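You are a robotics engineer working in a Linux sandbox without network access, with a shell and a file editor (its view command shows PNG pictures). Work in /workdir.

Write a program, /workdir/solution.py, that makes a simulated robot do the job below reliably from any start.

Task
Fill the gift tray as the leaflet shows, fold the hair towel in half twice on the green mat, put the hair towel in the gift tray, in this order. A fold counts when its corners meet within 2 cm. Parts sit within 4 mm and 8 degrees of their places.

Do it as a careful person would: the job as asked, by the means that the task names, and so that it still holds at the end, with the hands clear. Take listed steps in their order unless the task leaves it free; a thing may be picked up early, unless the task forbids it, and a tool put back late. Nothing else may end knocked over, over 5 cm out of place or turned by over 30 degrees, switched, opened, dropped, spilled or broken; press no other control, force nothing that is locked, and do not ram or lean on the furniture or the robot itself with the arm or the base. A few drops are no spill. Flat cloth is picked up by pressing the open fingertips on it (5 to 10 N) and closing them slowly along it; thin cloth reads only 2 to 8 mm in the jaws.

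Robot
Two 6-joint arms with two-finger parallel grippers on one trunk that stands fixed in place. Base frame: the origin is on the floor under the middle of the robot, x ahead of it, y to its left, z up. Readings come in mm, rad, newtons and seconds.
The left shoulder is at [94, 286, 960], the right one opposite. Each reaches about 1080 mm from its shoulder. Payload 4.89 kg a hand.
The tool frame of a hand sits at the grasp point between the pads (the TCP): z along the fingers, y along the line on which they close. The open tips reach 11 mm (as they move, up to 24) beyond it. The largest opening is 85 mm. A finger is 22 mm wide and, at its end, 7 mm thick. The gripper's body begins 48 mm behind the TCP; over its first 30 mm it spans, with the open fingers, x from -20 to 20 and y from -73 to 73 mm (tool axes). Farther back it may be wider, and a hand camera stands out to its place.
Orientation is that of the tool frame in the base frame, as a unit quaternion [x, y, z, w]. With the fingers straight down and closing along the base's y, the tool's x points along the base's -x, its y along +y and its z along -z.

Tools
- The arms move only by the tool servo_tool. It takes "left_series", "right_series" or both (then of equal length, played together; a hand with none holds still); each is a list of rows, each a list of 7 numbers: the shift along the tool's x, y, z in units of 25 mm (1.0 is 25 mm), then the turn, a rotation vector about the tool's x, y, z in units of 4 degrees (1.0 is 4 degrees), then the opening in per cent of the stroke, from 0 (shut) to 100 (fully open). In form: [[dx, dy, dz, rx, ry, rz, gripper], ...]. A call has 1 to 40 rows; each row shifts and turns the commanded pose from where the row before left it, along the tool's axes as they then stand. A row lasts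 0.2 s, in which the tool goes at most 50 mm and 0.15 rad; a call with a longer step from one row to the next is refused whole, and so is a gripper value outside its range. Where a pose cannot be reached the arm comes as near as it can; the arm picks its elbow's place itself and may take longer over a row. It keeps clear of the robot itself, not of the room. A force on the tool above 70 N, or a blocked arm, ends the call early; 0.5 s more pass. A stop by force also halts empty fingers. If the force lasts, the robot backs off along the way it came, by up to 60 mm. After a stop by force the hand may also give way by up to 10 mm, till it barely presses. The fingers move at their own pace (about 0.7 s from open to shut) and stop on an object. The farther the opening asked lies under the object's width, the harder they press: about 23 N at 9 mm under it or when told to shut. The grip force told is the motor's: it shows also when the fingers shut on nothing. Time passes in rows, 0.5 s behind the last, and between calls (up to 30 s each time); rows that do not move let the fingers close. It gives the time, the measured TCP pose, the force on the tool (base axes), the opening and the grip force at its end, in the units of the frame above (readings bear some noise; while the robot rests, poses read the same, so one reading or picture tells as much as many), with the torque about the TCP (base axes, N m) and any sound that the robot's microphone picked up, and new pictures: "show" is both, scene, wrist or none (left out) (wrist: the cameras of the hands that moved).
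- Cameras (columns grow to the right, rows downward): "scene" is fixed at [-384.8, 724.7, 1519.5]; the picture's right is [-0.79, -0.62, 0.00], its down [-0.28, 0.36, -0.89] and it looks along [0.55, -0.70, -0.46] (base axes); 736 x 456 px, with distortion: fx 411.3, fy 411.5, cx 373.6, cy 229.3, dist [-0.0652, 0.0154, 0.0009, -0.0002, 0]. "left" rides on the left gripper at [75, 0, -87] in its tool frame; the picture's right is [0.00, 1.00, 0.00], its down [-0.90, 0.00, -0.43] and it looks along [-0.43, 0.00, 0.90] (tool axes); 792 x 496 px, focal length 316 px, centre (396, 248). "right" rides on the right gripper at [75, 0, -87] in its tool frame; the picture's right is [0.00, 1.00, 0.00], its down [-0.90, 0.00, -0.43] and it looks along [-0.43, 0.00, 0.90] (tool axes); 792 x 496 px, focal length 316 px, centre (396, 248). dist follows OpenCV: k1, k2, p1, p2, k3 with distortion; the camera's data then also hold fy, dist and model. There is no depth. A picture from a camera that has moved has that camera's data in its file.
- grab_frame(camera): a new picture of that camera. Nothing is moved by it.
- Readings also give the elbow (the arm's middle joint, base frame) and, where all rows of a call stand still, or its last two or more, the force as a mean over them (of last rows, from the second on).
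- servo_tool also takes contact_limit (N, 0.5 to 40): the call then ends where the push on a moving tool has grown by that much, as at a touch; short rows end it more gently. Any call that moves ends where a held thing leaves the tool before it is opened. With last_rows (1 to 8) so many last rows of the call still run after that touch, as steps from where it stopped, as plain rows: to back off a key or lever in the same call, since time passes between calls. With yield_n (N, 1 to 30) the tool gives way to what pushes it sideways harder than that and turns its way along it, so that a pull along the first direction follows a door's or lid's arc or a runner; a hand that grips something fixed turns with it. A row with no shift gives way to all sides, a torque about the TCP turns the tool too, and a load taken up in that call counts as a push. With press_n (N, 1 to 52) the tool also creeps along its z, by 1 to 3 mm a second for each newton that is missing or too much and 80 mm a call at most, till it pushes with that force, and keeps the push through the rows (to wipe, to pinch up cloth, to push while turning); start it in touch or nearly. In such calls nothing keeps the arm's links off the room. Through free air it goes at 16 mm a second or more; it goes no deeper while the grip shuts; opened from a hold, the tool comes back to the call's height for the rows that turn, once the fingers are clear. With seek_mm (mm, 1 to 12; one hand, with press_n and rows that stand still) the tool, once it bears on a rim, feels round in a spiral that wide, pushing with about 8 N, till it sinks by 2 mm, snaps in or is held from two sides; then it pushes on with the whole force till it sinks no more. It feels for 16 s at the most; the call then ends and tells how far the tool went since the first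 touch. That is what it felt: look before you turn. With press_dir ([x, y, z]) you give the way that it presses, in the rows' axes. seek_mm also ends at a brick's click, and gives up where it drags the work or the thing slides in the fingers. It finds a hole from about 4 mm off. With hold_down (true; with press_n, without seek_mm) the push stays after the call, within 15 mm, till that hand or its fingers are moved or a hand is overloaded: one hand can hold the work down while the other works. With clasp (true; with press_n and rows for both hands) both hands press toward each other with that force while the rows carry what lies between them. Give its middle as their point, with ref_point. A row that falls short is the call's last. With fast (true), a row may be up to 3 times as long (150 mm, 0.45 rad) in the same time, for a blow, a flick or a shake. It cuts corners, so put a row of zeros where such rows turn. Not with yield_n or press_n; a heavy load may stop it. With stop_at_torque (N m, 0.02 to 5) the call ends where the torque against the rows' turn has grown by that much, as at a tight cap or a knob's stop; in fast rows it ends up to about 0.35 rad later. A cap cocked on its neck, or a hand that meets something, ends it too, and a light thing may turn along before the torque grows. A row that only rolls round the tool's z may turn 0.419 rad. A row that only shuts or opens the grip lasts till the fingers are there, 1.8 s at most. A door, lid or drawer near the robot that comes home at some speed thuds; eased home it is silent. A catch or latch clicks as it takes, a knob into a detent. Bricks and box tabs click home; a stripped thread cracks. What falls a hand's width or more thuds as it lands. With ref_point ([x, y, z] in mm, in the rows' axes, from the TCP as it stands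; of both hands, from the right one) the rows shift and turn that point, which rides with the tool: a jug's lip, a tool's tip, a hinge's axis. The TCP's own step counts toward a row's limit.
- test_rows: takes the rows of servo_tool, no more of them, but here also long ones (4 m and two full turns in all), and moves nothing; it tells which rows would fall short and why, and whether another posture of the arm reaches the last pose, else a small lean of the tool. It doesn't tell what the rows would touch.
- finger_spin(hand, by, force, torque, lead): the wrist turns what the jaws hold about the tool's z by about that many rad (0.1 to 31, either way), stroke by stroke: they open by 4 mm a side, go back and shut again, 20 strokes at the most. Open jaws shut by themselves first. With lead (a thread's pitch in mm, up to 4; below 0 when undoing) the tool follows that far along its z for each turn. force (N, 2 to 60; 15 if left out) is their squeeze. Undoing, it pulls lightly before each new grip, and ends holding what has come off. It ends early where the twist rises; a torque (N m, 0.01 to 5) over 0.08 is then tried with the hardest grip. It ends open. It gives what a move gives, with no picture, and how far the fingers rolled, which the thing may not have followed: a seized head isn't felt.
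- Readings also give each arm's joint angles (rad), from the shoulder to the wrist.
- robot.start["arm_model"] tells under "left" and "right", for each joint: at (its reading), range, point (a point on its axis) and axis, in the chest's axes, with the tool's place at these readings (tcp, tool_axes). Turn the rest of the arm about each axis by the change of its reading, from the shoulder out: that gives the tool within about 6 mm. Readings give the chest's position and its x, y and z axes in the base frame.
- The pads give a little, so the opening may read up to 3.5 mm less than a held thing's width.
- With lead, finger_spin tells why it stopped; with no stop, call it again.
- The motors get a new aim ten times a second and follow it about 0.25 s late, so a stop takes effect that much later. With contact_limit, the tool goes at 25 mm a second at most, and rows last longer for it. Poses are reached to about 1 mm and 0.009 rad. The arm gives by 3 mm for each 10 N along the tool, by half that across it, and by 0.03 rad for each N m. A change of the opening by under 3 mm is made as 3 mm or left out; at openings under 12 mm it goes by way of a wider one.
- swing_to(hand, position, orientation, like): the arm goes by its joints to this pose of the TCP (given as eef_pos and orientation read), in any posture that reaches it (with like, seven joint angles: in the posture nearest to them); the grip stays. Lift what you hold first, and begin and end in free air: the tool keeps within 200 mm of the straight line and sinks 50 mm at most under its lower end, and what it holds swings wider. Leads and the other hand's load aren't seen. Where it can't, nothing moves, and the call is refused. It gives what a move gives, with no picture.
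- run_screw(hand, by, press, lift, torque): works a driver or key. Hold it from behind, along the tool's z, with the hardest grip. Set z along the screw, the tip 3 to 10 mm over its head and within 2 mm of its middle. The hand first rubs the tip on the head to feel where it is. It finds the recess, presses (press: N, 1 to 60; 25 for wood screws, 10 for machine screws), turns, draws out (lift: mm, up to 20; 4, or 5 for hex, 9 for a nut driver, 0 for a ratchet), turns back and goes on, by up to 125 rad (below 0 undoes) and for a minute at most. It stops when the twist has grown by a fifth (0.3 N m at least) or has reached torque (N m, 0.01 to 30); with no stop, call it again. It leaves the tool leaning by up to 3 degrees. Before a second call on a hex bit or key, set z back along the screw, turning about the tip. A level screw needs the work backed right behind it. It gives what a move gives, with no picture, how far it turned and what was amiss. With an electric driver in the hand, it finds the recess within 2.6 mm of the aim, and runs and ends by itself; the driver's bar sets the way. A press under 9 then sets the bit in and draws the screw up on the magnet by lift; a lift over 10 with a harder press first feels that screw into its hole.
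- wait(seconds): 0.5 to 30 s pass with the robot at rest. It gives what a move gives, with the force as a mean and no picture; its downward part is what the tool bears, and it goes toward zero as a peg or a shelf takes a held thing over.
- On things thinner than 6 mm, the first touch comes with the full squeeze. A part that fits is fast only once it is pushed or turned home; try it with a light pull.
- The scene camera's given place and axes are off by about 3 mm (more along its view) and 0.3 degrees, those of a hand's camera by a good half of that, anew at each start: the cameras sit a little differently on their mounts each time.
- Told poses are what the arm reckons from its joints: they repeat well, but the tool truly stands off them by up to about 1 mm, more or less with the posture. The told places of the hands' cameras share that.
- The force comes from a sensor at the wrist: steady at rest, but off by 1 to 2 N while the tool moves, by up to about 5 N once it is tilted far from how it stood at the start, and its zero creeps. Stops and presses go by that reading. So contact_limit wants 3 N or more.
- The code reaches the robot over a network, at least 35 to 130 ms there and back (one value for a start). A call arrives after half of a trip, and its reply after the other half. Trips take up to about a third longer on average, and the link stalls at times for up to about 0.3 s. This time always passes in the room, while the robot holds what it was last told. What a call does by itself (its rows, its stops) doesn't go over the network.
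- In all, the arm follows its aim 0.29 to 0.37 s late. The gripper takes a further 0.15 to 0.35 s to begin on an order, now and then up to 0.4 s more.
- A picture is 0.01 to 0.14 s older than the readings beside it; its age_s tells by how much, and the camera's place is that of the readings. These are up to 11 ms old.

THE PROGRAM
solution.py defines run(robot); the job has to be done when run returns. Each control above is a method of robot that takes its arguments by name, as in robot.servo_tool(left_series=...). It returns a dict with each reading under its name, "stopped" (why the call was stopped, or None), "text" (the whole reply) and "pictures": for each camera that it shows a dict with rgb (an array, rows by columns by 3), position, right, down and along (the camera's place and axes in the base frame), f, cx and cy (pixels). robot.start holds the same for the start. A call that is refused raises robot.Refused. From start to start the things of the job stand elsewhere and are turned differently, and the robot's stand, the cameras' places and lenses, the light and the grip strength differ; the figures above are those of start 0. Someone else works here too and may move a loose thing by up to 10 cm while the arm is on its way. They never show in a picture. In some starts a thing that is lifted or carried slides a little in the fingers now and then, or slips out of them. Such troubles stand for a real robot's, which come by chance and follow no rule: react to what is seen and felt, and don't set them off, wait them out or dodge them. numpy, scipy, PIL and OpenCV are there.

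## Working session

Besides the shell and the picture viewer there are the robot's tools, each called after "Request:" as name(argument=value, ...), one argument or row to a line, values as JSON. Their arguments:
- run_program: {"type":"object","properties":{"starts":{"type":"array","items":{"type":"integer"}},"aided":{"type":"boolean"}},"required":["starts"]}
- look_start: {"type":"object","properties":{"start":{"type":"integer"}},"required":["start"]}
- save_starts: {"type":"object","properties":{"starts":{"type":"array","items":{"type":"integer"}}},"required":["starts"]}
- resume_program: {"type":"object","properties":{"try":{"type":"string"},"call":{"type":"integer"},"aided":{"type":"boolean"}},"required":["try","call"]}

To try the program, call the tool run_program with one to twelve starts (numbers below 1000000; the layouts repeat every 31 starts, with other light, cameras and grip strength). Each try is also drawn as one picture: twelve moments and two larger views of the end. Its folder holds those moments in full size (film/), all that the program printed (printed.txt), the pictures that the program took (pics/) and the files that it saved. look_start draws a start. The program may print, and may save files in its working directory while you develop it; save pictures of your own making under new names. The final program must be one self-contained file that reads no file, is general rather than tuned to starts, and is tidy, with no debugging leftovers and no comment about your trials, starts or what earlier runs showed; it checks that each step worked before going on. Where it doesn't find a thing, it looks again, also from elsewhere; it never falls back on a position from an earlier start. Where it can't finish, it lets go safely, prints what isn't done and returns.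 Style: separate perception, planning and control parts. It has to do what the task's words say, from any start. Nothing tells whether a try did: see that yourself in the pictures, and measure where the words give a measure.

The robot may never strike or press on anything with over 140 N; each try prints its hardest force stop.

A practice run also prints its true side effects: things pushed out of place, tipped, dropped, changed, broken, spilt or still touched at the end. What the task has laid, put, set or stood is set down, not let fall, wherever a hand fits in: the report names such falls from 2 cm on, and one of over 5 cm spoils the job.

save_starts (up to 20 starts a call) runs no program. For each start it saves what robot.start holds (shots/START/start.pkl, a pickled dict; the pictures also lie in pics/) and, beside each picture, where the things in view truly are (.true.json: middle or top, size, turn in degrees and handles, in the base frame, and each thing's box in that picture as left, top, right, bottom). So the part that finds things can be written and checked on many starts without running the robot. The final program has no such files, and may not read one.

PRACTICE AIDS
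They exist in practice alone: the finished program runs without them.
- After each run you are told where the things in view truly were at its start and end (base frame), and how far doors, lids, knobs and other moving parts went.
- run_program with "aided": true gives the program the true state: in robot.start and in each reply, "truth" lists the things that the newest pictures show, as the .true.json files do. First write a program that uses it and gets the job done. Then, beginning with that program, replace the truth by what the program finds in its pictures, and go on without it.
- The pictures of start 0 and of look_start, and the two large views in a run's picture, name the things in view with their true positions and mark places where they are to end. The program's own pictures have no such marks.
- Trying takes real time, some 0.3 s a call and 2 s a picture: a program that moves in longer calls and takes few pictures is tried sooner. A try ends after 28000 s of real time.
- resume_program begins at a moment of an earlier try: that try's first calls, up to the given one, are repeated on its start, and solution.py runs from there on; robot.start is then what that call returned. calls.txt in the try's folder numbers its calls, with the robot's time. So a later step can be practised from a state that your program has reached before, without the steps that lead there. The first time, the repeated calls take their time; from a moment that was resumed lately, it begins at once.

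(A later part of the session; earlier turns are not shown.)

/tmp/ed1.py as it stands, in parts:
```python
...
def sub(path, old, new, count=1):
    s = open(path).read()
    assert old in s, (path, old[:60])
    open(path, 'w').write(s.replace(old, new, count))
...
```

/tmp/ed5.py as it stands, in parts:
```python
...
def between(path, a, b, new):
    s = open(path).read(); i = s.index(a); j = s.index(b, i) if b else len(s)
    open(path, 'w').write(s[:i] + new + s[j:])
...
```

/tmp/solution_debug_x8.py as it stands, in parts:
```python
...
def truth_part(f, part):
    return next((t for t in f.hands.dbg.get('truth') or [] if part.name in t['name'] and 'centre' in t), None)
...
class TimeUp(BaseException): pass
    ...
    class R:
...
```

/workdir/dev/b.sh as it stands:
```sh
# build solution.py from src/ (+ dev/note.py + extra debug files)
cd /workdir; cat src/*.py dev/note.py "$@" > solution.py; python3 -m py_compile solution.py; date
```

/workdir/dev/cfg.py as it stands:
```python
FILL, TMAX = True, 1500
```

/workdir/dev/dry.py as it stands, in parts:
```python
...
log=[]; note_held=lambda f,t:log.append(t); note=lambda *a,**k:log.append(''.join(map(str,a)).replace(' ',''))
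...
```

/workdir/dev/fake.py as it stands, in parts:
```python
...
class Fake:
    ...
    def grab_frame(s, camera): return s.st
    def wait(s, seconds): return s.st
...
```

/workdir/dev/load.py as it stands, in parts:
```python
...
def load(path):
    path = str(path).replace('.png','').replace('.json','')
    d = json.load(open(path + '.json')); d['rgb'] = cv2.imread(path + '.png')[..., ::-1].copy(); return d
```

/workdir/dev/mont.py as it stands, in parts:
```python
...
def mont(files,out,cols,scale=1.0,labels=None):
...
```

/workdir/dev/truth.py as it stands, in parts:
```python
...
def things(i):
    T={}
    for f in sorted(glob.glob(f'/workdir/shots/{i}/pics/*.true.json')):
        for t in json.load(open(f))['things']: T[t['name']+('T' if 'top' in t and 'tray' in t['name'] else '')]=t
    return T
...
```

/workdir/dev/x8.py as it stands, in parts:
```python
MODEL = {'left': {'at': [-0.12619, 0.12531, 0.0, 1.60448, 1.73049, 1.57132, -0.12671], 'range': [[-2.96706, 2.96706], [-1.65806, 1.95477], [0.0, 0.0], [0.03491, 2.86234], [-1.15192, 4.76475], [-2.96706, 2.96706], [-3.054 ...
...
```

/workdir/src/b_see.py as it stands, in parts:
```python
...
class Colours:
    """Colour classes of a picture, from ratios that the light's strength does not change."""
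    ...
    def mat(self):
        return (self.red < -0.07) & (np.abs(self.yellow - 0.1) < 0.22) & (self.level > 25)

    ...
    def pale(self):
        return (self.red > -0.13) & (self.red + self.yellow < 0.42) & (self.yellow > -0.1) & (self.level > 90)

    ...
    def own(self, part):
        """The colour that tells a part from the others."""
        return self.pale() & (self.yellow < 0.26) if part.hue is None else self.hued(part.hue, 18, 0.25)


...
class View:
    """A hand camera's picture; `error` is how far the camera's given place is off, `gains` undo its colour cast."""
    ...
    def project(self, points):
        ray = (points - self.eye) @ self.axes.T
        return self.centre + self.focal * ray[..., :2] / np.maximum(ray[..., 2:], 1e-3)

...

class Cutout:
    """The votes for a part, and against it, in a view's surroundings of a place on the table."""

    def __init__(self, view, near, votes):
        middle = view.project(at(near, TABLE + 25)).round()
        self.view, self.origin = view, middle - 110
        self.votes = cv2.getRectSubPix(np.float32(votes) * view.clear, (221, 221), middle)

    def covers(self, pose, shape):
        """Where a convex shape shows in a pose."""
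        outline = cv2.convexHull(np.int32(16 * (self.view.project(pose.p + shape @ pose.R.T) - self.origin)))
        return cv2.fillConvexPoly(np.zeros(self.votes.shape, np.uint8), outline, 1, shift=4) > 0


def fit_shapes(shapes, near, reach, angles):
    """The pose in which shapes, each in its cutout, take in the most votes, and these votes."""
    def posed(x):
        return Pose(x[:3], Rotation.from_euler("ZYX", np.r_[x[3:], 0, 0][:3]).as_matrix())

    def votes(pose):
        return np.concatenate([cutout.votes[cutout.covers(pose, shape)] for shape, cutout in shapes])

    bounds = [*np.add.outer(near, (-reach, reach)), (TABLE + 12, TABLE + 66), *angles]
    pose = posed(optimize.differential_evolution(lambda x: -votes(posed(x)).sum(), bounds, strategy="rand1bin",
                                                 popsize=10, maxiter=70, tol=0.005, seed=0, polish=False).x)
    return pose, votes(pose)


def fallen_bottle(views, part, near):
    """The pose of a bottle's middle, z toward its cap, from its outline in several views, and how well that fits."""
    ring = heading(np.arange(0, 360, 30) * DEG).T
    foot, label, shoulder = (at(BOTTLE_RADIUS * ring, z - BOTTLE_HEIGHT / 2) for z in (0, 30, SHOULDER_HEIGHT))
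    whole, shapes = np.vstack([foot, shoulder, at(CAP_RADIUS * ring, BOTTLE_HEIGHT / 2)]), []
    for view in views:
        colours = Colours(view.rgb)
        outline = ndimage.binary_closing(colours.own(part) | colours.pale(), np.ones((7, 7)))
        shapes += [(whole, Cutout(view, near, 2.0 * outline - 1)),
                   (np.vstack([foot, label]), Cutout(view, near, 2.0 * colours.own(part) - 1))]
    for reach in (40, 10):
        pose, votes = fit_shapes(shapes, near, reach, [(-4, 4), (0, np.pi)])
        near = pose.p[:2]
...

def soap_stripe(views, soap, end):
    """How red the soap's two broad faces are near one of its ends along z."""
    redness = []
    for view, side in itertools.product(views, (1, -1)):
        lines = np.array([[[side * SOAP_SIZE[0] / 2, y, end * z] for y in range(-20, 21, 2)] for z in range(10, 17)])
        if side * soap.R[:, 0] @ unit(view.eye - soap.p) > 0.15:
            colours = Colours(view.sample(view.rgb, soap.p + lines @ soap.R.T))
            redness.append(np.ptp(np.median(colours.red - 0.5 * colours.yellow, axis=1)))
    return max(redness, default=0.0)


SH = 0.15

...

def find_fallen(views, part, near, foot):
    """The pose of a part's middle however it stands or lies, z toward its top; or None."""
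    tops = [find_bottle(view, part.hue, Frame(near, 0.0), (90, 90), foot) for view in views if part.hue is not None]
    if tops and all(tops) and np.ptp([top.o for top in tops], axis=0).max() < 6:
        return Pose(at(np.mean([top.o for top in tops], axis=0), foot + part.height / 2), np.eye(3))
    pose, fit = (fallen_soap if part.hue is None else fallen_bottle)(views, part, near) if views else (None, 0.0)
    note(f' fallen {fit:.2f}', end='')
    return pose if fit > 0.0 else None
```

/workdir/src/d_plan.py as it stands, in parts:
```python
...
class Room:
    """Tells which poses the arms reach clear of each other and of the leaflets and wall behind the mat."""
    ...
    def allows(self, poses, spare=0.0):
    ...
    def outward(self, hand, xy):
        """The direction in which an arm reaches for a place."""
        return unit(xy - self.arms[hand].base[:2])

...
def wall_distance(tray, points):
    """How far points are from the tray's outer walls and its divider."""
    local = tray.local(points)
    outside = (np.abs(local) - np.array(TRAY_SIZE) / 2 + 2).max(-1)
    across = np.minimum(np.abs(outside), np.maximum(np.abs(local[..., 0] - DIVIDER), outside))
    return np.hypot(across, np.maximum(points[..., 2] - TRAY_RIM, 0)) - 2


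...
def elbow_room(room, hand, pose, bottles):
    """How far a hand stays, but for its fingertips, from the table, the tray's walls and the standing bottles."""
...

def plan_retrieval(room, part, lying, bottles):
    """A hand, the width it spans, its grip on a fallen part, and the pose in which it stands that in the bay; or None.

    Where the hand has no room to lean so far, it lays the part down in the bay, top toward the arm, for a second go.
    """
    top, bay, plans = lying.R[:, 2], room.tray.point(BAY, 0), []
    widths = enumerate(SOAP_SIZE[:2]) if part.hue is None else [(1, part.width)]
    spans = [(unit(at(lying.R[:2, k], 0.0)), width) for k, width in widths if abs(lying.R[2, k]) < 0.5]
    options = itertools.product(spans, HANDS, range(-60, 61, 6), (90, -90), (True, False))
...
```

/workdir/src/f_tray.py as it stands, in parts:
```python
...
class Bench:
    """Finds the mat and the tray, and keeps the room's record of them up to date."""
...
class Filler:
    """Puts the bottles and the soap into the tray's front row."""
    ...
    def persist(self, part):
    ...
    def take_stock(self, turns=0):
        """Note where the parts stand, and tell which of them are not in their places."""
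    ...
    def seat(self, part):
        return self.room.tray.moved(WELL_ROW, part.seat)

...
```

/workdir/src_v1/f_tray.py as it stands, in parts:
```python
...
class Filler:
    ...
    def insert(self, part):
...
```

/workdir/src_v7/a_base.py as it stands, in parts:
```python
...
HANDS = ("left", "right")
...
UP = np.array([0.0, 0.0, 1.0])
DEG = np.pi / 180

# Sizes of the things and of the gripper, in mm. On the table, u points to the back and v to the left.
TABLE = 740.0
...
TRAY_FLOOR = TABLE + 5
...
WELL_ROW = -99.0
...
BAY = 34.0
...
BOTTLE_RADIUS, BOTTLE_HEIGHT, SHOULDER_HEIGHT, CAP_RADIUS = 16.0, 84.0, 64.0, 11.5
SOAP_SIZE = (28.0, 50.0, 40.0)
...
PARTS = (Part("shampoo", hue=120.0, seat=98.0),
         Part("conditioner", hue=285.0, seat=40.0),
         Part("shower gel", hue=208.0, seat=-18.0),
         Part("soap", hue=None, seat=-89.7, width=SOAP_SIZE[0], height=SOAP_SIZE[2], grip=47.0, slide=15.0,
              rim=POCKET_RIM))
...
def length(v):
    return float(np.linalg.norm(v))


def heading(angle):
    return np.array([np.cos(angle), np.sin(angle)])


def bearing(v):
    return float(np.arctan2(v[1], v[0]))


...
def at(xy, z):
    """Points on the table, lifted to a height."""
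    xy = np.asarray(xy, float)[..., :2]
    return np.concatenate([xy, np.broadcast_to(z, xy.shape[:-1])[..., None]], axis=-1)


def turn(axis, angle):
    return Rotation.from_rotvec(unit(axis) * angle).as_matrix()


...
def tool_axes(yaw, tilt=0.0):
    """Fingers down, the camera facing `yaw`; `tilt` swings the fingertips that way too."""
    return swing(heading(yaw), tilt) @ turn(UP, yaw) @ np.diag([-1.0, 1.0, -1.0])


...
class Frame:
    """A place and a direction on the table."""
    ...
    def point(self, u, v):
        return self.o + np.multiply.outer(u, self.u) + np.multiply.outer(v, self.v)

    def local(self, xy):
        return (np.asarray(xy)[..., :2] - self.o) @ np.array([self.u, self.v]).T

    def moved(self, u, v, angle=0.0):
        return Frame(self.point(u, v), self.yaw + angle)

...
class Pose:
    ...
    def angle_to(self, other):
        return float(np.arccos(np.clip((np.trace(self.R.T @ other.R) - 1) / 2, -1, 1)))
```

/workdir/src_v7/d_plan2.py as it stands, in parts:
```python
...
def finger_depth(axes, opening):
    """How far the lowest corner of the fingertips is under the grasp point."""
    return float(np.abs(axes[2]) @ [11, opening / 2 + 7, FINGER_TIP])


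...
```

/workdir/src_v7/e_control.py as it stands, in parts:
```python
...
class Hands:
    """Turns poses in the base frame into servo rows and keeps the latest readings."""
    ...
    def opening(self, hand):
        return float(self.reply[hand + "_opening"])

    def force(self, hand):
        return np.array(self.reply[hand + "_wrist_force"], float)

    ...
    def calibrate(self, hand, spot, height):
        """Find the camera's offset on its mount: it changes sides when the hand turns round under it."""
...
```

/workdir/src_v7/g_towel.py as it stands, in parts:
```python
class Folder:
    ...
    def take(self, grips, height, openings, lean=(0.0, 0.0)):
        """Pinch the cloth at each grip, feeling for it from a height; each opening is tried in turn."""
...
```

```bash
cd /workdir; cat > dev/t_soap8.py <<'E'
import sys,time,pickle,glob; sys.path.insert(0,'dev')
note=lambda *a,**k:None
exec(open('src/a_base.py').read()); exec(open('src/b_see.py').read())
from mont import mont
soap=PARTS[3]
def cases():
    for f in sorted(glob.glob('runs/06[4-9]_*/falls.pkl')):
        seen=[]
        for k,(name,near,raw,t,tray) in enumerate(pickle.load(open(f,'rb'))):
            if name!='soap' or not raw: continue
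            key=np.r_[near,t['centre'] if t else [0,0,0]]
            if any(np.abs(key-s).max()<6 for s in seen): continue
            seen.append(key); yield f'{f[5:8]}.{f[16:18]}.{k}',[View(*r) for r in raw],near,t,Frame(**tray)
def draw(views,p,near):
    box=np.array(list(itertools.product((-.5,.5),repeat=3)))*SOAP_SIZE; out=[]
    for v in views[:3]:
        im=np.uint8(np.clip(v.rgb,0,255))[...,::-1].copy()
        if p:
            q=v.project(p.p+box@p.R.T)
            for i,j in itertools.combinations(range(8),2):
                if (box[i]!=box[j]).sum()==1: cv2.line(im,tuple(np.int32(q[i]*16)),tuple(np.int32(q[j]*16)),(0,255,0) if min(box[i,2],box[j,2])>0 else (255,0,0),1,cv2.LINE_AA,4)
        out.append(cv2.getRectSubPix(im,(124,124),tuple(map(float,v.project(at(near,765.))))))
    return out
if __name__=='__main__':
    ims=[];L=[]
    for name,views,near,t,tray in cases():
        true=t and length(near-t['centre'][:2])<40
        if not true: continue
        top=at(t['centre'][:2],t['foot_top_z'][1]-2); c=Colours(np.array([np.median(cv2.getRectSubPix(v.rgb,(11,11),tuple(map(float,v.project(top)))).reshape(-1,3),0) for v in views]))
        print(name,t['tilt'],tray.local(np.array(t['centre'])).round(),t['centre'][2],'red',c.red.round(2),'yel',c.yellow.round(2),'lev',c.level.round())
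        ims+=draw(views,None,near); L+=[name,'','']
    mont(ims,'view/a.png',12,1.0,L)
E
rm -f view/a.png; python3 dev/t_soap8.py
```

```text
064.00.0 90 [-159.  -88.] 754.0 red [0.09 0.08 0.1 ] yel [0.19 0.19 0.18] lev [176. 190. 191.]
064.01.0 0 [-160.  -98.] 760.0 red [0.08 0.08 0.08] yel [0.19 0.19 0.19] lev [187. 202. 202.]
064.02.0 43 [-103.  -86.] 780.0 red [0.09 0.09 0.09] yel [0.22 0.23 0.23] lev [147. 177. 145.]
064.03.0 90 [-107.  -68.] 777.0 red [0.12 0.11 0.13] yel [0.18 0.16 0.17] lev [179. 226. 196.]
064.03.1 90 [-106.  -68.] 777.0 red [0.11 0.11 0.12] yel [0.17 0.16 0.17] lev [201. 210. 208.]
064.04.0 0 [-170.  -99.] 760.0 red [0.06 0.07 0.06] yel [0.19 0.2  0.2 ] lev [214. 205. 210.]
064.04.2 0 [-171.  -22.] 760.0 red [0.06 0.07 0.06] yel [0.19 0.2  0.2 ] lev [231. 197. 208.]
064.04.3 0 [46. 26.] 765.0 red [0.06 0.06 0.06] yel [0.19 0.2  0.19] lev [232. 206. 234.]
064.04.4 0 [-98. -89.] 765.0 red [0.06 0.07 0.06] yel [0.2 0.2 0.2] lev [196. 221. 201.]
064.04.6 0 [40.  6.] 765.0 red [0.06 0.07 0.06] yel [0.19 0.2  0.19] lev [223. 184. 238.]
064.05.0 0 [-185.  -86.] 760.0 red [0.08 0.08 0.08] yel [0.19 0.21 0.19] lev [213. 180. 224.]
064.05.1 90 [32. -3.] 759.0 red [0.14 0.07 0.08] yel [0.18 0.18 0.15] lev [194. 218. 243.]
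064.05.3 90 [18.  2.] 759.0 red [0.11 0.12 0.09] yel [0.17 0.16 0.15] lev [201. 199. 217.]
```

View /workdir/view/a.png

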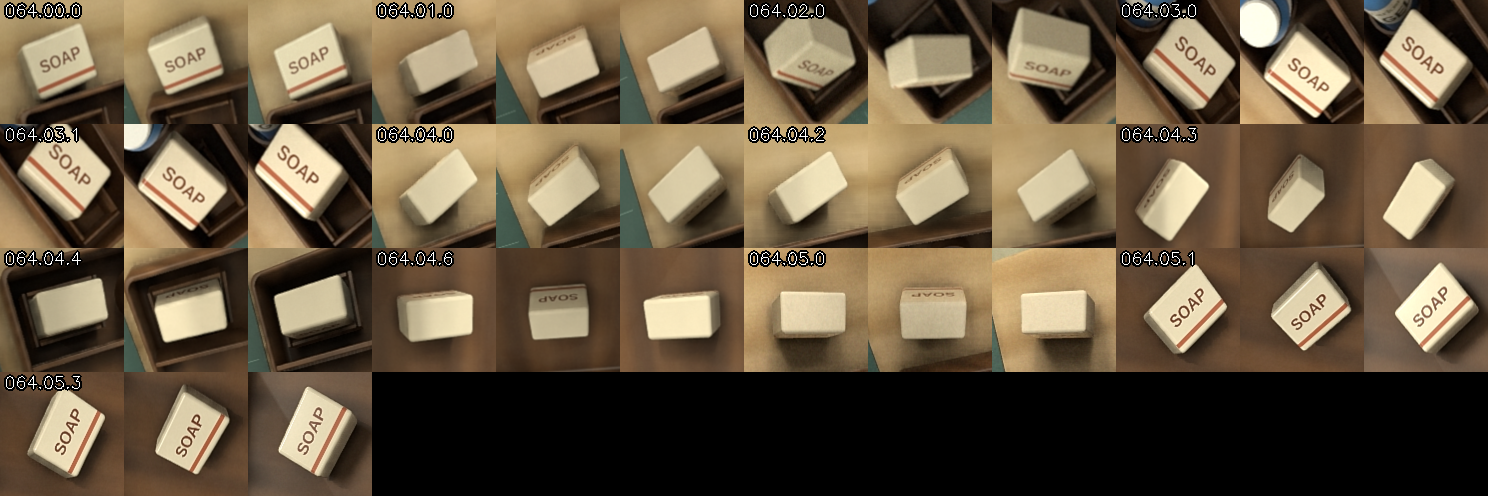

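```bash
cd /workdir && python3 - <<'E'
exec(open('/tmp/ed5.py').read().split("P='src/b_see")[0])
P='src/b_see.py'
between(P,"class Cutout:","def soap_stripe(",'''class Cutout:
    """A view's mask around a place on the table, as votes of 1 and -1; what is not seen has no vote."""

    def __init__(self, view, near, mask):
        middle = view.project(at(near, TABLE + 25)).round()
        self.view, self.origin = view, middle - 110
        padded = np.pad(np.float32(2.0 * mask - 1) * view.clear, 1)
        self.votes = cv2.getRectSubPix(padded, (221, 221), middle + 1)

    def within(self, points):
        """The votes inside the outline of a convex shape."""
        outline = cv2.convexHull(np.int32(16 * (self.view.project(points) - self.origin)))
        return self.votes[cv2.fillConvexPoly(np.zeros(self.votes.shape, np.uint8), outline, 1, shift=4) > 0]


def best_pose(score, near, reach, angles):
    """The pose near a place that scores highest; its yaw, and any pitch and roll, are kept within bounds."""
    def posed(x):
        return Pose(x[:3], Rotation.from_euler("ZYX", np.r_[x[3:], 0, 0][:3]).as_matrix())

    bounds = [*np.add.outer(near, (-reach, reach)), (TABLE + 12, TABLE + 66), *angles]
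    return posed(optimize.differential_evolution(lambda x: -score(posed(x)), bounds, strategy="rand1bin",
                                                 popsize=10, maxiter=70, tol=0.005, seed=0, polish=False).x)


def fallen_bottle(views, part, near):
    """The pose of a bottle's middle, z toward its cap, from its outline in several views; or None."""
    ring = heading(np.arange(0, 360, 30) * DEG).T
    foot, label, shoulder = (at(BOTTLE_RADIUS * ring, z - BOTTLE_HEIGHT / 2) for z in (0, 30, SHOULDER_HEIGHT))
    shapes = np.vstack([foot, shoulder, at(CAP_RADIUS * ring, BOTTLE_HEIGHT / 2)]), np.vstack([foot, label])
    cutouts = []
    for view in views:
        colours = Colours(view.rgb)
        masks = ndimage.binary_closing(colours.own(part) | colours.pale(), np.ones((7, 7))), colours.own(part)
        cutouts += [(shape, Cutout(view, near, mask)) for shape, mask in zip(shapes, masks)]

    def votes(pose):
        return np.concatenate([cutout.within(pose.p + shape @ pose.R.T) for shape, cutout in cutouts])

    for reach in (40, 10):
        bottle = best_pose(lambda pose: votes(pose).sum(), near, reach, [(-4, 4), (0, np.pi)])
        near = bottle.p[:2]
    return bottle if votes(bottle).sum() > 0 else None


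''')
between(P,"SH = 0.15","def plan_" if False else "def find_fallen(",'''def box_votes(cutouts, size, pose):
    """For each face of a box that a camera sees: how much it is turned upward, and the votes inside it."""
    corners = pose.p + BOX * size @ pose.R.T
    return [(side * pose.R[2, axis], cutout.within(corners[side * BOX[:, axis] > 0]))
            for cutout in cutouts for axis, side in itertools.product(range(3), (1, -1))
            if side * pose.R[:, axis] @ (cutout.view.eye - pose.p) > size[axis] / 2]


def fallen_soap(views, part, near):
    """The pose of the soap's middle, z away from its red stripe; or None.

    A face that is turned upward has to be pale, whereas one in the shade may look like the table.
    """
    cutouts = [Cutout(view, near, ndimage.binary_closing(Colours(view.rgb).own(part), np.ones((7, 7))))
               for view in views]
    fits = []
    for order in ([0, 1, 2], [1, 2, 0], [0, 2, 1]):
        size = np.take(SOAP_SIZE, order) - 1

        def score(pose):
            return sum(np.maximum(votes, -np.interp(upward, (0.1, 0.45), (SH, 1))).sum()
                       for upward, votes in box_votes(cutouts, size, pose))

        level = best_pose(score, near, 35, [(-2, 2)])
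        angles = [bearing(level.R[:, 0]) + np.array([-0.5, 0.5]), (-0.8, 0.8), (-0.8, 0.8)]
        leaning = best_pose(score, level.p[:2], 12, angles)
        fits += [(score(level), level, size, order), (0.96 * score(leaning), leaning, size, order)]
    note(np.round([f[0] for f in fits] / max(f[0] for f in fits), 2), end='')
    _, pose, size, order = max(fits, key=lambda fit: fit[0])
    lit = np.concatenate([votes for upward, votes in box_votes(cutouts, size, pose) if upward > 0.5])
    inner, outer = ((np.concatenate([c.within(pose.p + scale * BOX * size @ pose.R.T) for c in cutouts]) > 0)
                    for scale in (1.15, 1.6))
    soap = Pose(pose.p, pose.R[:, np.argsort(order)])
    soap.R[:, 0] = np.cross(soap.R[:, 1], soap.R[:, 2])
    note(f' stripe {soap_stripe(views, soap, 1):.2f} {soap_stripe(views, soap, -1):.2f} lit {lit.mean():.2f} out {(outer.sum() - inner.sum()) / max(outer.size - inner.size, 1):.2f}', end='')
    if soap_stripe(views, soap, 1) > soap_stripe(views, soap, -1) + 0.1 * soap.R[2, 2]:
        soap.R[:, 1:] *= -1
    alone = outer.sum() - inner.sum() < 0.25 * (outer.size - inner.size)
    return soap if alone and lit.sum() > 0.75 * lit.size else None


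SH = 0.15
BOX = np.array(list(itertools.product((-0.5, 0.5), repeat=3)))


''')
sub(P,'''    pose, fit = (fallen_soap if part.hue is None else fallen_bottle)(views, part, near) if views else (None, 0.0)
    note(f' fallen {fit:.2f}', end='')
    return pose if fit > 0.0 else None''','''    return (fallen_soap if part.hue is None else fallen_bottle)(views, part, near) if views else None''')
E
cat > dev/t_soap9.py <<'E'
exec(open('dev/t_soap8.py').read().split('if __name__')[0])
from multiprocessing import Pool
from load import load
cv2.setNumThreads(1)
C=list(cases())
P='runs/063_start1022/pics/'; mat=Frame(np.array([825.,-5]),0.); tray=mat.moved(55,390); g=np.array([0.937,0.963,0.982])
for ns,near,t in (((95,97,99),(-90,-90),dict(centre=[787,293,773],tilt=25,yaw=0)),((116,118,120),(1,192),None),((116,118,120),(34,0),dict(centre=[914,375,759],tilt=90,yaw=90))):
    C.append((str(ns[0]),[View(load(P+f'{n:03d}_left'),0,0.,g) for n in ns],tray.point(*near),t,tray))
def one(k):
    global note
    name,views,near,t,tray=C[k]; log=[]; note=lambda *a,**k:log.append(' '.join(map(str,a))); t0=time.time()
    p=fallen_soap(views,soap,near); true=bool(t) and length(near-t['centre'][:2])<40
    if not true: return False,f"{'FALSE+' if p else 'ok'} {name} {log[-1][17:]}",p
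    return True,f"{name} tilt {t['tilt']} "+(f"{np.degrees(np.arccos(np.clip(p.R[2,2],-1,1))):.0f} d {(p.p-t['centre']).round()}" if p else 'MISSED')+''.join(log)+f' {time.time()-t0:.0f}s',p
import os
with Pool(os.cpu_count()) as pool: R=pool.map(one,range(len(C)))
ims=[];L=[]
for (true,s,p),c in zip(R,C):
    if true or p: print(s); ims+=draw(c[1],p,c[2]); L+=[c[0],'','']
print('rejected:',[s.split('lit')[1] for true,s,p in R if not true and not p])
mont(ims,'view/a.png',12,1.0,L)
E
rm -f view/a.png; nproc; time python3 dev/t_soap9.py
```

```text
2
064.00.0 tilt 90 90 d [-1. -1. -2.][0.85 0.9  1.   0.96 0.86 0.85] stripe 0.38 0.00 lit 0.92 out 0.00 6s
064.01.0 tilt 0 0 d [ 1. -1. -2.][1.   0.96 0.68 0.66 0.9  0.88] stripe 0.01 0.02 lit 0.97 out 0.00 6s
064.02.0 tilt 43 43 d [-0. -1. -1.][0.84 1.   0.89 0.89 0.77 0.97] stripe 0.00 0.20 lit 0.93 out 0.01 6s
064.03.0 tilt 90 90 d [1. 0. 1.][0.8  0.91 1.   0.96 0.79 0.81] stripe 0.00 0.41 lit 0.99 out 0.08 6s
064.03.1 tilt 90 90 d [ 0. -0.  1.][0.8  0.92 1.   0.97 0.78 0.83] stripe 0.00 0.40 lit 0.98 out 0.07 6s
064.04.0 tilt 0 0 d [-2. -0. -3.][1.   0.95 0.62 0.61 0.89 0.86] stripe 0.01 0.01 lit 0.98 out 0.00 8s
064.04.2 tilt 0 0 d [-1. -2. -3.][1.   0.96 0.63 0.62 0.89 0.88] stripe 0.02 0.01 lit 0.98 out 0.00 7s
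064.04.3 tilt 0 0 d [-1. -1. -3.][1.   0.96 0.79 0.78 0.86 0.89] stripe 0.02 0.03 lit 0.99 out 0.00 6s
064.04.4 tilt 0 0 d [-1. -1. -3.][1.   0.96 0.67 0.65 0.88 0.86] stripe 0.03 0.05 lit 0.99 out 0.01 6s
064.04.6 tilt 0 0 d [-1. -1. -3.][1.   0.96 0.8  0.77 0.85 0.84] stripe 0.02 0.14 lit 0.98 out 0.00 7s
064.05.0 tilt 0 0 d [-1. -0. -3.][1.   0.96 0.67 0.66 0.89 0.87] stripe 0.01 0.05 lit 0.97 out 0.00 8s
064.05.1 tilt 90 90 d [ 1.  2. -1.][0.83 0.9  1.   0.96 0.8  0.86] stripe 0.00 0.39 lit 0.98 out 0.17 7s
064.05.3 tilt 90 90 d [ 1.  2. -2.][0.83 0.88 1.   0.96 0.81 0.82] stripe 0.39 0.00 lit 0.98 out 0.09 8s
95 tilt 25 17 d [ 1.  0. -2.][0.88 1.   0.99 0.95 0.85 0.89] stripe 0.01 0.21 lit 0.99 out 0.00 6s
116 tilt 90 90 d [-1.  0. -1.][0.99 0.95 1.   0.96 0.85 0.85] stripe 0.01 0.42 lit 0.98 out 0.00 10s
rejected: [' -0.44 out 0.05', ' 0.98 out 0.72', ' -0.04 out 0.01', ' 0.25 out 0.08', ' 0.12 out 0.04', ' 0.93 out 0.67', ' -0.06 out 0.00', ' 0.89 out 0.51', ' 0.13 out 0.04', ' 0.86 out 0.51', ' 0.04 out 0.38', ' 0.30 out 0.36', ' 0.51 out 0.45', ' 0.33 out 0.20', ' 0.50 out 0.49', ' -0.38 out 0.10', ' 0.45 out 0.38', ' 0.99 out 0.79', ' 0.35 out 0.26', ' 0.99 out 0.77', ' 1.00 out 0.77', ' 0.98 out 0.78', ' 0.83 out 0.68']
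real	2m18.531s
user	4m20.635s
sys	0m0.644s
```

```bash
cd /workdir && python3 - <<'E'
exec(open('/tmp/ed5.py').read().split("P='src/b_see")[0])
P='src/b_see.py'
sub(P,'''SH = 0.15
BOX = np.array(list(itertools.product((-0.5, 0.5), repeat=3)))


''','')
sub(P,"(SH, 1)","(0.15, 1)"); sub(P,"< 0.25 * (outer.size","< 0.35 * (outer.size")
sub(P,"    note(np.round([f[0] for f in fits] / max(f[0] for f in fits), 2), end='')\n","")
s=open(P).read(); i=s.index("    note(f' stripe"); j=s.index("\n",i)+1; open(P,'w').write(s[:i]+s[j:])
sub('src/a_base.py',"DEG = np.pi / 180\n","DEG = np.pi / 180\nBOX = np.array(list(itertools.product((-0.5, 0.5), repeat=3)))\n")
E
sed -n '/^def jaw_room/,/^def plan_retrieval/p;/^def finger_depth/,/^def fingertips/p' src/d_plan*.py | head -90; awk '$1>=48 && $1<=95 {printf "%s:%s%s ", $1,$2,($4=="grab_frame"?"G":"")}' runs/064_start1103/calls.txt; ls runs/064_start1103/film runs/064_start1102/film; awk '$1>=48 && $1<=75 {printf "%s:%s%s ", $1,$2,($4=="grab_frame"?"G":"")}' runs/064_start1102/calls.txt
```

```text
def jaw_room(tray, grip, opening):
    """How far the open fingers at a grip, and the space between them, stay from the tray's walls."""
    points = itertools.product((-11, 0, 11), np.linspace(-1, 1, 25) * (opening / 2 + 8), (0, 18))
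    return float(wall_distance(tray, grip.p + np.array(list(points)) @ grip.R.T).min())


def elbow_room(room, hand, pose, bottles):
    """How far a hand stays, but for its fingertips, from the table, the tray's walls and the standing bottles."""
    points = room.body(hand, pose)[:-1]
    beside = np.linalg.norm(points[:, :, None, :2] - np.reshape(bottles, (-1, 2)), axis=-1).min(-1, initial=np.inf)
    above = points[..., 2] - TRAY_FLOOR - BOTTLE_HEIGHT
    to_bottles = np.hypot(np.maximum(beside - BOTTLE_RADIUS, 0), np.maximum(above, 0))
    gaps = to_bottles, wall_distance(room.tray, points) + 2, points[..., 2] - TABLE
    return float((np.min(gaps, axis=0) - room.RADII[:-1, None]).min())


def plan_retrieval(room, part, lying, bottles):
def finger_depth(axes, opening):
    """How far the lowest corner of the fingertips is under the grasp point."""
    return float(np.abs(axes[2]) @ [11, opening / 2 + 7, FINGER_TIP])


def fingertips(xy, height, axes, opening=4.0):
48:69.6 49:69.7G 50:73.7 51:73.8G 52:74.9 53:77.2 54:80.0 55:83.4 56:85.1 57:86.5 58:93.9 59:94.0G 60:97.1 61:97.2G 62:101.7 63:101.8G 64:103.6 65:103.7G 66:105.3 67:105.4G 68:116.0 69:118.9 70:119.8 71:122.6 72:124.8 73:126.1 74:128.3 75:128.4G 76:131.6 77:131.7G 78:136.2 79:136.3G 80:138.1 81:138.2G 82:139.8 83:139.9G 84:150.8 85:153.7 86:154.7 87:157.0 88:159.0 89:160.3 90:162.5 91:162.6G 92:165.2 93:165.3G 94:169.8 95:169.9G runs/064_start1102/film:
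00_0s.png
01_21s.png
02_32s.png
03_51s.png
04_71s.png
05_88s.png
06_104s.png
07_131s.png
08_158s.png
09_189s.png
10_211s.png
11_242s.png

runs/064_start1103/film:
00_0s.png
01_23s.png
02_41s.png
03_67s.png
04_85s.png
05_116s.png
06_140s.png
07_170s.png
08_220s.png
09_277s.png
10_334s.png
11_389s.png
48:72.1 49:72.2G 50:75.7 51:75.7G 52:76.8 53:79.1 54:82.1 55:85.4 56:87.6 57:89.1 58:96.3 59:96.4G 60:99.0 61:99.0G 62:103.5 63:103.6G 64:105.1 65:105.2G 66:106.8 67:106.8G 68:113.9 69:118.5 70:119.4 71:122.4 72:125.2 73:126.9 74:131.3 75:131.4G 
```

```bash
cd /workdir && grep -n "^SAFE" src/*.py; head -1 dev/x8.py > dev/x12.py && cat >> dev/x12.py <<'E'
def note_carry(f, part, way, stops): pass
_feel, _grip = Hands.feel, Filler.grip
def feel(s, hand, goal, limit, speed=25.):
    hit = _feel(s, hand, goal, limit, speed); print(f' feel {hit} {(s.pose(hand).p - goal.p).round()} F{s.force(hand).round()} T{np.round(s.reply[hand + "_wrist_torque"], 2)}', end=''); return hit
def grip(f, hand, part, width):
    f.hands.robot.grab_frame(camera=hand); f.hands.robot.grab_frame(camera='scene')
    try: _grip(f, hand, part, width)
    finally: print(f' open {f.hands.opening(hand)}/{width}', end='')
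Hands.feel, Filler.grip = feel, grip
def run(robot):
    st = {**robot.grab_frame(camera='right'), **robot.wait(seconds=0.5)}; st['arm_model'] = MODEL
    class R:
        start = st
        def __getattr__(s, k): return getattr(robot, k)
    hands = Hands(R(), Room(st)); bench = Bench(hands); hands.room.mat = Frame(np.array([855., 75]), np.pi / 2); hands.room.tray = hands.room.mat.moved(55, 390)
    F = Filler(hands, bench); F.take_stock(); hands.calibrate(F.hand, F.room.tray.point(WELL_ROW, 0), F.LOOK_HEIGHT)
    F.TRIES = 2; F.upset.add(PARTS[3]); F.persist(PARTS[3]); t = truth_part(F, PARTS[3]); print(' END', t and (t['tilt'], F.seat(PARTS[3]).local(np.array(t['centre'])).round().tolist()))
E
bash dev/b.sh dev/cfg.py dev/x12.py
```

```text
src/d_plan.py:5:SAFE = TABLE + 140
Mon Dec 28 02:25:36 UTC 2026
```

Request:
resume_program(
  try="064_start1103",
  call=58,
  aided=true,
)

```text
start 1103: the program ran to its end; ended at 183 s after 44 calls; force stops 0; side effects: none; picture: runs/065_start1103/film.png
truly, at the start (base frame, mm): mini shampoo middle [330.0, -89.0, 782.0], turned 41.0 degrees; mini conditioner middle [432.0, -75.0, 782.0], turned -3.0 degrees; mini shower gel middle [497.0, -56.0, 782.0], turned -2.0 degrees; wrapped soap middle [561.0, -56.0, 760.0], turned -17.0 degrees; hair towel middle [905.0, 54.0, 763.0], its own corners [[912.0, 45.0, 746.0], [1016.0, 150.0, 746.0], [797.0, 144.0, 745.0], [758.0, -53.0, 745.0]], 35% lying open; green mat top [855.0, 75.0, 742.0], turned 0.0 degrees; gift tray top [465.0, 164.0, 745.0], turned -90.0 degrees; gift leaflet middle [796.0, 433.0, 873.0], turned -10.0 degrees; gift tray middle [465.0, 130.0, 757.0], turned -90.0 degrees
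truly, at the end (base frame, mm): mini shampoo middle [330.0, -89.0, 782.0], turned 41.0 degrees; mini conditioner middle [425.0, 31.0, 787.0], turned -3.0 degrees; mini shower gel middle [484.0, 33.0, 787.0], turned -2.0 degrees; wrapped soap middle [534.0, 26.0, 777.0], turned -153.0 degrees; hair towel middle [905.0, 54.0, 763.0], its own corners [[912.0, 45.0, 746.0], [1016.0, 150.0, 746.0], [797.0, 144.0, 745.0], [758.0, -53.0, 745.0]], 35% lying open; gift tray top [465.0, 164.0, 745.0], turned -90.0 degrees; gift tray middle [465.0, 130.0, 757.0], turned -90.0 degrees
 90 [-106.0, -68.0] near 6 ([1, 0, 1], 90)
 [l lean 36>36 free 9] feel True [ 0. -1. 49.] F[ 0. -0.  0.] T[-0.02 -0.04  0.  ] open 37.7/50.0Trying again: the soap is not in the jaws
 90 [-106.0, -68.0] near 7 ([1, 0, 1], 90)
 [l lean 36>36 free 8] feel True [-1.  1. 50.] F[-0. -0.  1.] T[-0.03 -0.06 -0.03] open 38.0/50.0Trying again: the soap is not in the jaws
 END (90, [-7.0, 22.0])
```

```bash
cd /workdir && P=runs/065_start1103/pics; ls $P | grep png | tr '\n' ' '; rm -f view/a.png; python3 - <<'E'
import glob,cv2,numpy as np
fs=sorted(glob.glob('/workdir/runs/065_start1103/pics/*.png'))
k=[i for i,f in enumerate(fs) if 'scene' in f][-1]
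a=cv2.imread(fs[k-1]); b=cv2.imread(fs[k]); b=cv2.resize(b[130:330,280:600],(792,496),interpolation=cv2.INTER_CUBIC)
cv2.imwrite('/workdir/view/a.png',np.hstack([a,b]))
E
```

```text
074_right.png 077_left.png 080_left.png 083_left.png 086_left.png 088_left.png 091_left.png 093_left.png 095_left.png 100_left.png 101_scene.png 107_left.png 109_left.png 112_left.png 114_left.png 116_left.png 121_left.png 122_scene.png 
```

View /workdir/view/a.png

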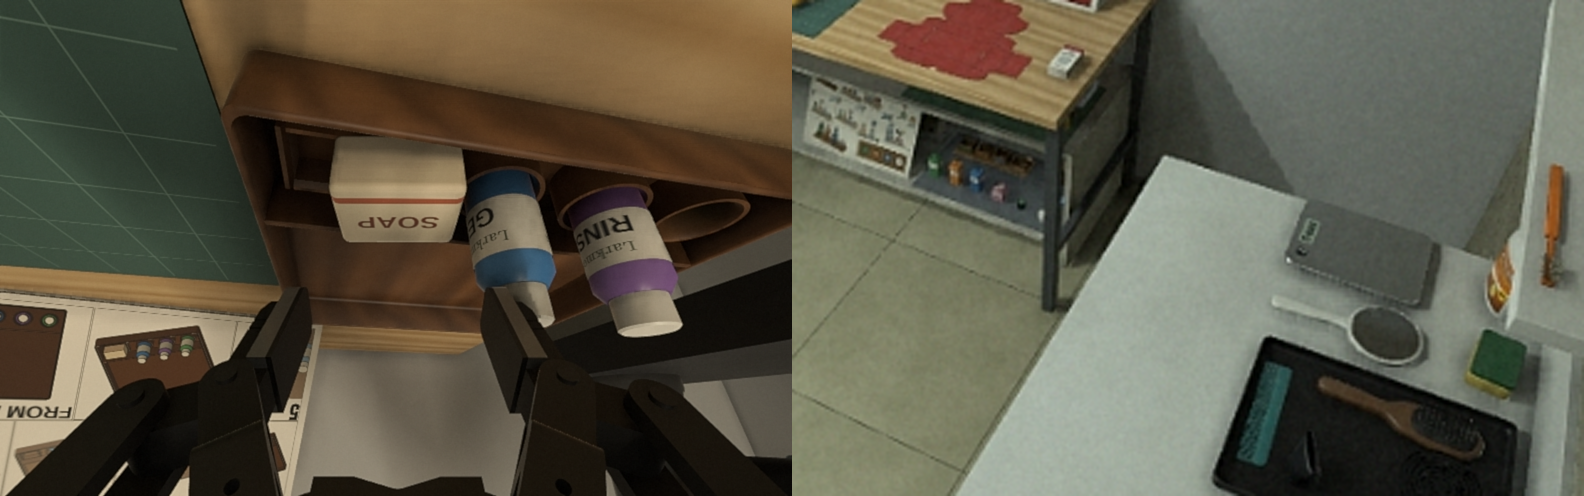

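```bash
cd /workdir && grep -n "def wall_distance" -A12 src/d_plan.py; grep -n "jaw_room" src/*.py; python3 - <<'E'
exec(open('/tmp/ed5.py').read().split("P='src/b_see")[0])
P='src/d_plan.py' if 'def plan_retrieval' in open('src/d_plan.py').read() else 'src/d_plan2.py'
between(P,"def jaw_room(","def elbow_room(",'''def bottle_distance(bottles, points):
    """How far points are from the nearest of the standing bottles."""
    beside = np.linalg.norm(points[..., None, :2] - np.reshape(bottles, (-1, 2)), axis=-1).min(-1, initial=np.inf)
    above = np.maximum(points[..., 2] - TRAY_FLOOR - BOTTLE_HEIGHT, 0)
    return np.where(above > 0, np.hypot(np.maximum(beside - BOTTLE_RADIUS, 0), above), beside - BOTTLE_RADIUS)


def jaw_room(tray, grip, opening, bottles=()):
    """How far the open fingers at a grip, and the space between them, stay from the tray's walls and the bottles."""
    points = itertools.product((-11, 0, 11), np.linspace(-1, 1, 25) * (opening / 2 + 8), (-20, 0, 18))
    points = grip.p + np.array(list(points)) @ grip.R.T
    return float(min(wall_distance(tray, points).min(), bottle_distance(bottles, points).min()))


''')
between(P,"    beside = np.linalg.norm(points[:, :, None, :2]","    return float((np.min(gaps",'''    gaps = bottle_distance(bottles, points), wall_distance(room.tray, points) + 2, points[..., 2] - TABLE
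''')
between(P,"def plan_retrieval(","    for _, hand, width, grip, down in sorted(plans",'''def retrieval_grips(room, part, lying, bottles):
    """Grips on a fallen part: the pose, the width it spans, the fingers' room, and how shallow the hold is."""
    for k, width in enumerate(SOAP_SIZE) if part.hue is None else [(1, part.width)]:
        across = lying.R[:, k]
        aligning = turn(np.cross(across, UP), np.arcsin(across[2]))
        for lean, about in itertools.product(range(-60, 61, 6), (90, -90)) if abs(across[2]) < 0.65 else ():
            axes = turn(across, lean * DEG) @ aligning @ tool_axes(bearing(across) + about * DEG)
            clear, grips = max(finger_depth(axes, 0) - 12, 0), []
            for shallow, aside in itertools.product((0, 7, 13) if part.hue is None else (0,), (0, 4, -4)):
                grip = Pose(lying.p + (clear + shallow) * UP + aside * across, axes)
                grips.append((grip, width, jaw_room(room.tray, grip, width + 16, bottles), shallow))
            yield max(grips, key=lambda grip: min(grip[2], 2))


def plan_retrieval(room, part, lying, bottles):
    """A hand, the width it spans, its grip on a fallen part, and the pose in which it stands that in the bay; or None.

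    Where the hand has no room to lean so far, it lays the part down in the bay, top toward the arm, for a second go.
    """
    top, bay, plans = lying.R[:, 2], room.tray.point(BAY, 0), []
    options = itertools.product(retrieval_grips(room, part, lying, bottles), HANDS, (True, False))
    for (grip, width, spare, shallow), hand, stands in options:
        axes = grip.R
        hinge = np.cross(UP, top) if top[2] > -0.9 else np.cross(UP, axes[:, 2])
        levelling = turn(hinge, np.arcsin(top[2])) if top[2] < 0.9 else np.eye(3)
        righting, height = (lying.R.T, part.height / 2) if stands else (levelling, 20.0)
        lean, final_lean = np.arccos(np.clip([-axes[2, 2], -righting[2] @ axes[:, 2]], -1, 1)) / DEG
        if final_lean > 64 or not room.allows({hand: grip}, room.SPARE):
            continue
        free = min(elbow_room(room, hand, grip, bottles), 3 * spare)
        for spin in range(0, 360, 30) if free > -8 else ():
            move = turn(UP, spin * DEG) @ righting
            down = Pose(at(bay, TRAY_FLOOR + height) + move @ (grip.p - lying.p), move @ axes)
            if room.allows({hand: down}, room.SPARE) and elbow_room(room, hand, down, bottles) > 0:
                detour = 2 * shallow if stands else 24 + 10 * (move @ top)[:2] @ room.outward(hand, bay)
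                awkward = (lean + final_lean) / 20 + grip.angle_to(down) + detour - 2 * min(free, 8)
                plans.append((awkward, hand, width, grip, down))
''')
E
cat > dev/t_ret3.py <<'E'
import sys; sys.argv=sys.argv[:1]
exec(open('dev/dry.py').read().split("if __name__")[0])
import pickle,glob
soap=PARTS[3]; rng=np.random.default_rng(0)
def room_for(i):
    T=things(i); m=T.get('green mat') or dict(top=[855,175],yaw=0); M=Frame(np.array(m['top'][:2],float),m['yaw']*DEG+np.pi/2)
    r=Room(Fake(i).start); r.mat=M; r.tray=M.moved(55,390); return r
E=lambda *a:Rotation.from_euler('ZYX',a,degrees=True).as_matrix()
cases=[('flat by gel',(-107,-68),777,E(20,90,0)),('lean17',(-92,-92),771,E(0,17,0)),('lean43',(-103,-86),780,E(45,35,25)),('lean44',(-93,-89),775,E(0,44,0)),('flat outside',(-159,-88),754,E(0,90,0)),('end outside',(-170,-88),765,E(30,0,90)),('bay flat',(34,0),759,E(90,90,0)),('bay flat2',(34,0),759,E(-20,90,0)),('bay upside',(34,0),765,E(0,180,0)),('pocket upside',(-99,-90),765,E(0,180,0))]
for i in (0,7,17,20):
    room=room_for(i); B=[room.tray.point(WELL_ROW,p.seat) for p in PARTS[:3]]; out=[]
    for name,uv,z,R in cases:
        log.clear(); t=time.time(); lying=Pose(at(room.tray.point(*uv),z),turn(UP,room.tray.yaw)@R); p=plan_retrieval(room,soap,lying,B)
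        out.append(f"{name}:"+(f"{p[1]:.0f}{''.join(map(str,log))} up{(p[3].R@p[2].R.T@lying.R)[2,2]:.1f} j{jaw_room(room.tray,p[2],p[1]+16,B):.0f}" if p else 'NONE')+f' {time.time()-t:.0f}s')
    print(i,' | '.join(out))
E
bash dev/b.sh dev/cfg.py dev/x2.py; time python3 dev/t_ret3.py
```

```text
213:def wall_distance(tray, points):
214-    """How far points are from the tray's outer walls and its divider."""
215-    local = tray.local(points)
216-    outside = (np.abs(local) - np.array(TRAY_SIZE) / 2 + 2).max(-1)
217-    across = np.minimum(np.abs(outside), np.maximum(np.abs(local[..., 0] - DIVIDER), outside))
218-    return np.hypot(across, np.maximum(points[..., 2] - TRAY_RIM, 0)) - 2
219-
220-
221-def jaw_room(tray, grip, opening):
222-    """How far the open fingers at a grip, and the space between them, stay from the tray's walls."""
223-    points = itertools.product((-11, 0, 11), np.linspace(-1, 1, 25) * (opening / 2 + 8), (0, 18))
224-    return float(wall_distance(tray, grip.p + np.array(list(points)) @ grip.R.T).min())
225-
src/d_plan.py:221:def jaw_room(tray, grip, opening):
src/d_plan.py:249:        grip = max(grips, key=lambda grip: min(jaw_room(room.tray, grip, width + 16), 2))
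src/d_plan.py:256:        free = min(elbow_room(room, hand, grip, bottles), 3 * jaw_room(room.tray, grip, width + 16))
src/f_tray.py:168:        if jaw_room(self.room.tray, above.raised(height), opening) < 0:
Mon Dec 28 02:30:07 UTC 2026
0 flat by gel:40[llean0>0free10] up0.0 j4 0s | lean17:50[llean18>1free5] up1.0 j1 1s | lean43:28[llean42>1free14] up1.0 j9 1s | lean44:50[llean36>8free10] up1.0 j4 0s | flat outside:50[llean0>0free22] up0.0 j14 1s | end outside:28[llean30>60free20] up1.0 j5 1s | bay flat:50[llean60>30free21] up1.0 j55 0s | bay flat2:40[llean0>0free53] up0.0 j58 0s | bay upside:50[llean0>0free35] up-1.0 j85 0s | pocket upside:28[llean0>0free15] up-1.0 j1 0s
7 flat by gel:40[llean0>0free10] up0.0 j4 0s | lean17:50[llean18>1free5] up1.0 j1 1s | lean43:28[llean42>1free14] up1.0 j9 0s | lean44:50[llean42>2free13] up1.0 j4 0s | flat outside:50[llean0>0free22] up0.0 j14 1s | end outside:28[llean30>60free20] up1.0 j5 1s | bay flat:50[llean30>60free20] up1.0 j55 0s | bay flat2:50[llean0>nanfree53] up-0.0 j72 0s | bay upside:50[llean0>0free35] up-1.0 j85 0s | pocket upside:28[llean0>0free15] up-1.0 j1 0s
17 flat by gel:40[llean0>0free10] up0.0 j4 0s | lean17:50[llean18>1free5] up1.0 j1 2s | lean43:28[llean42>1free14] up1.0 j9 1s | lean44:50[rlean42>2free13] up1.0 j4 1s | flat outside:50[llean30>60free9] up1.0 j6 1s | end outside:28[llean42>48free13] up1.0 j6 1s | bay flat:50[llean30>60free20] up1.0 j55 1s | bay flat2:50[llean0>0free53] up0.0 j72 1s | bay upside:28[llean0>0free59] up-1.0 j66 0s | pocket upside:28[llean0>0free15] up-1.0 j1 0s
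20 flat by gel:40[llean0>0free10] up0.0 j4 1s | lean17:50[llean12>5free3] up1.0 j1 2s | lean43:28[rlean42>1free14] up1.0 j9 1s | lean44:50[llean42>2free13] up1.0 j4 1s | flat outside:50[llean30>60free9] up1.0 j6 1s | end outside:28[llean42>48free13] up1.0 j6 1s | bay flat:50[llean30>60free20] up1.0 j55 1s | bay flat2:50[llean30>60free16] up1.0 j64 1s | bay upside:50[llean0>0free35] up-1.0 j85 0s | pocket upside:28[llean0>0free20] up-1.0 j1 0s<string>:984: RuntimeWarning: invalid value encountered in arccos

real	0m24.861s
user	0m24.382s
sys	0m0.128s
```

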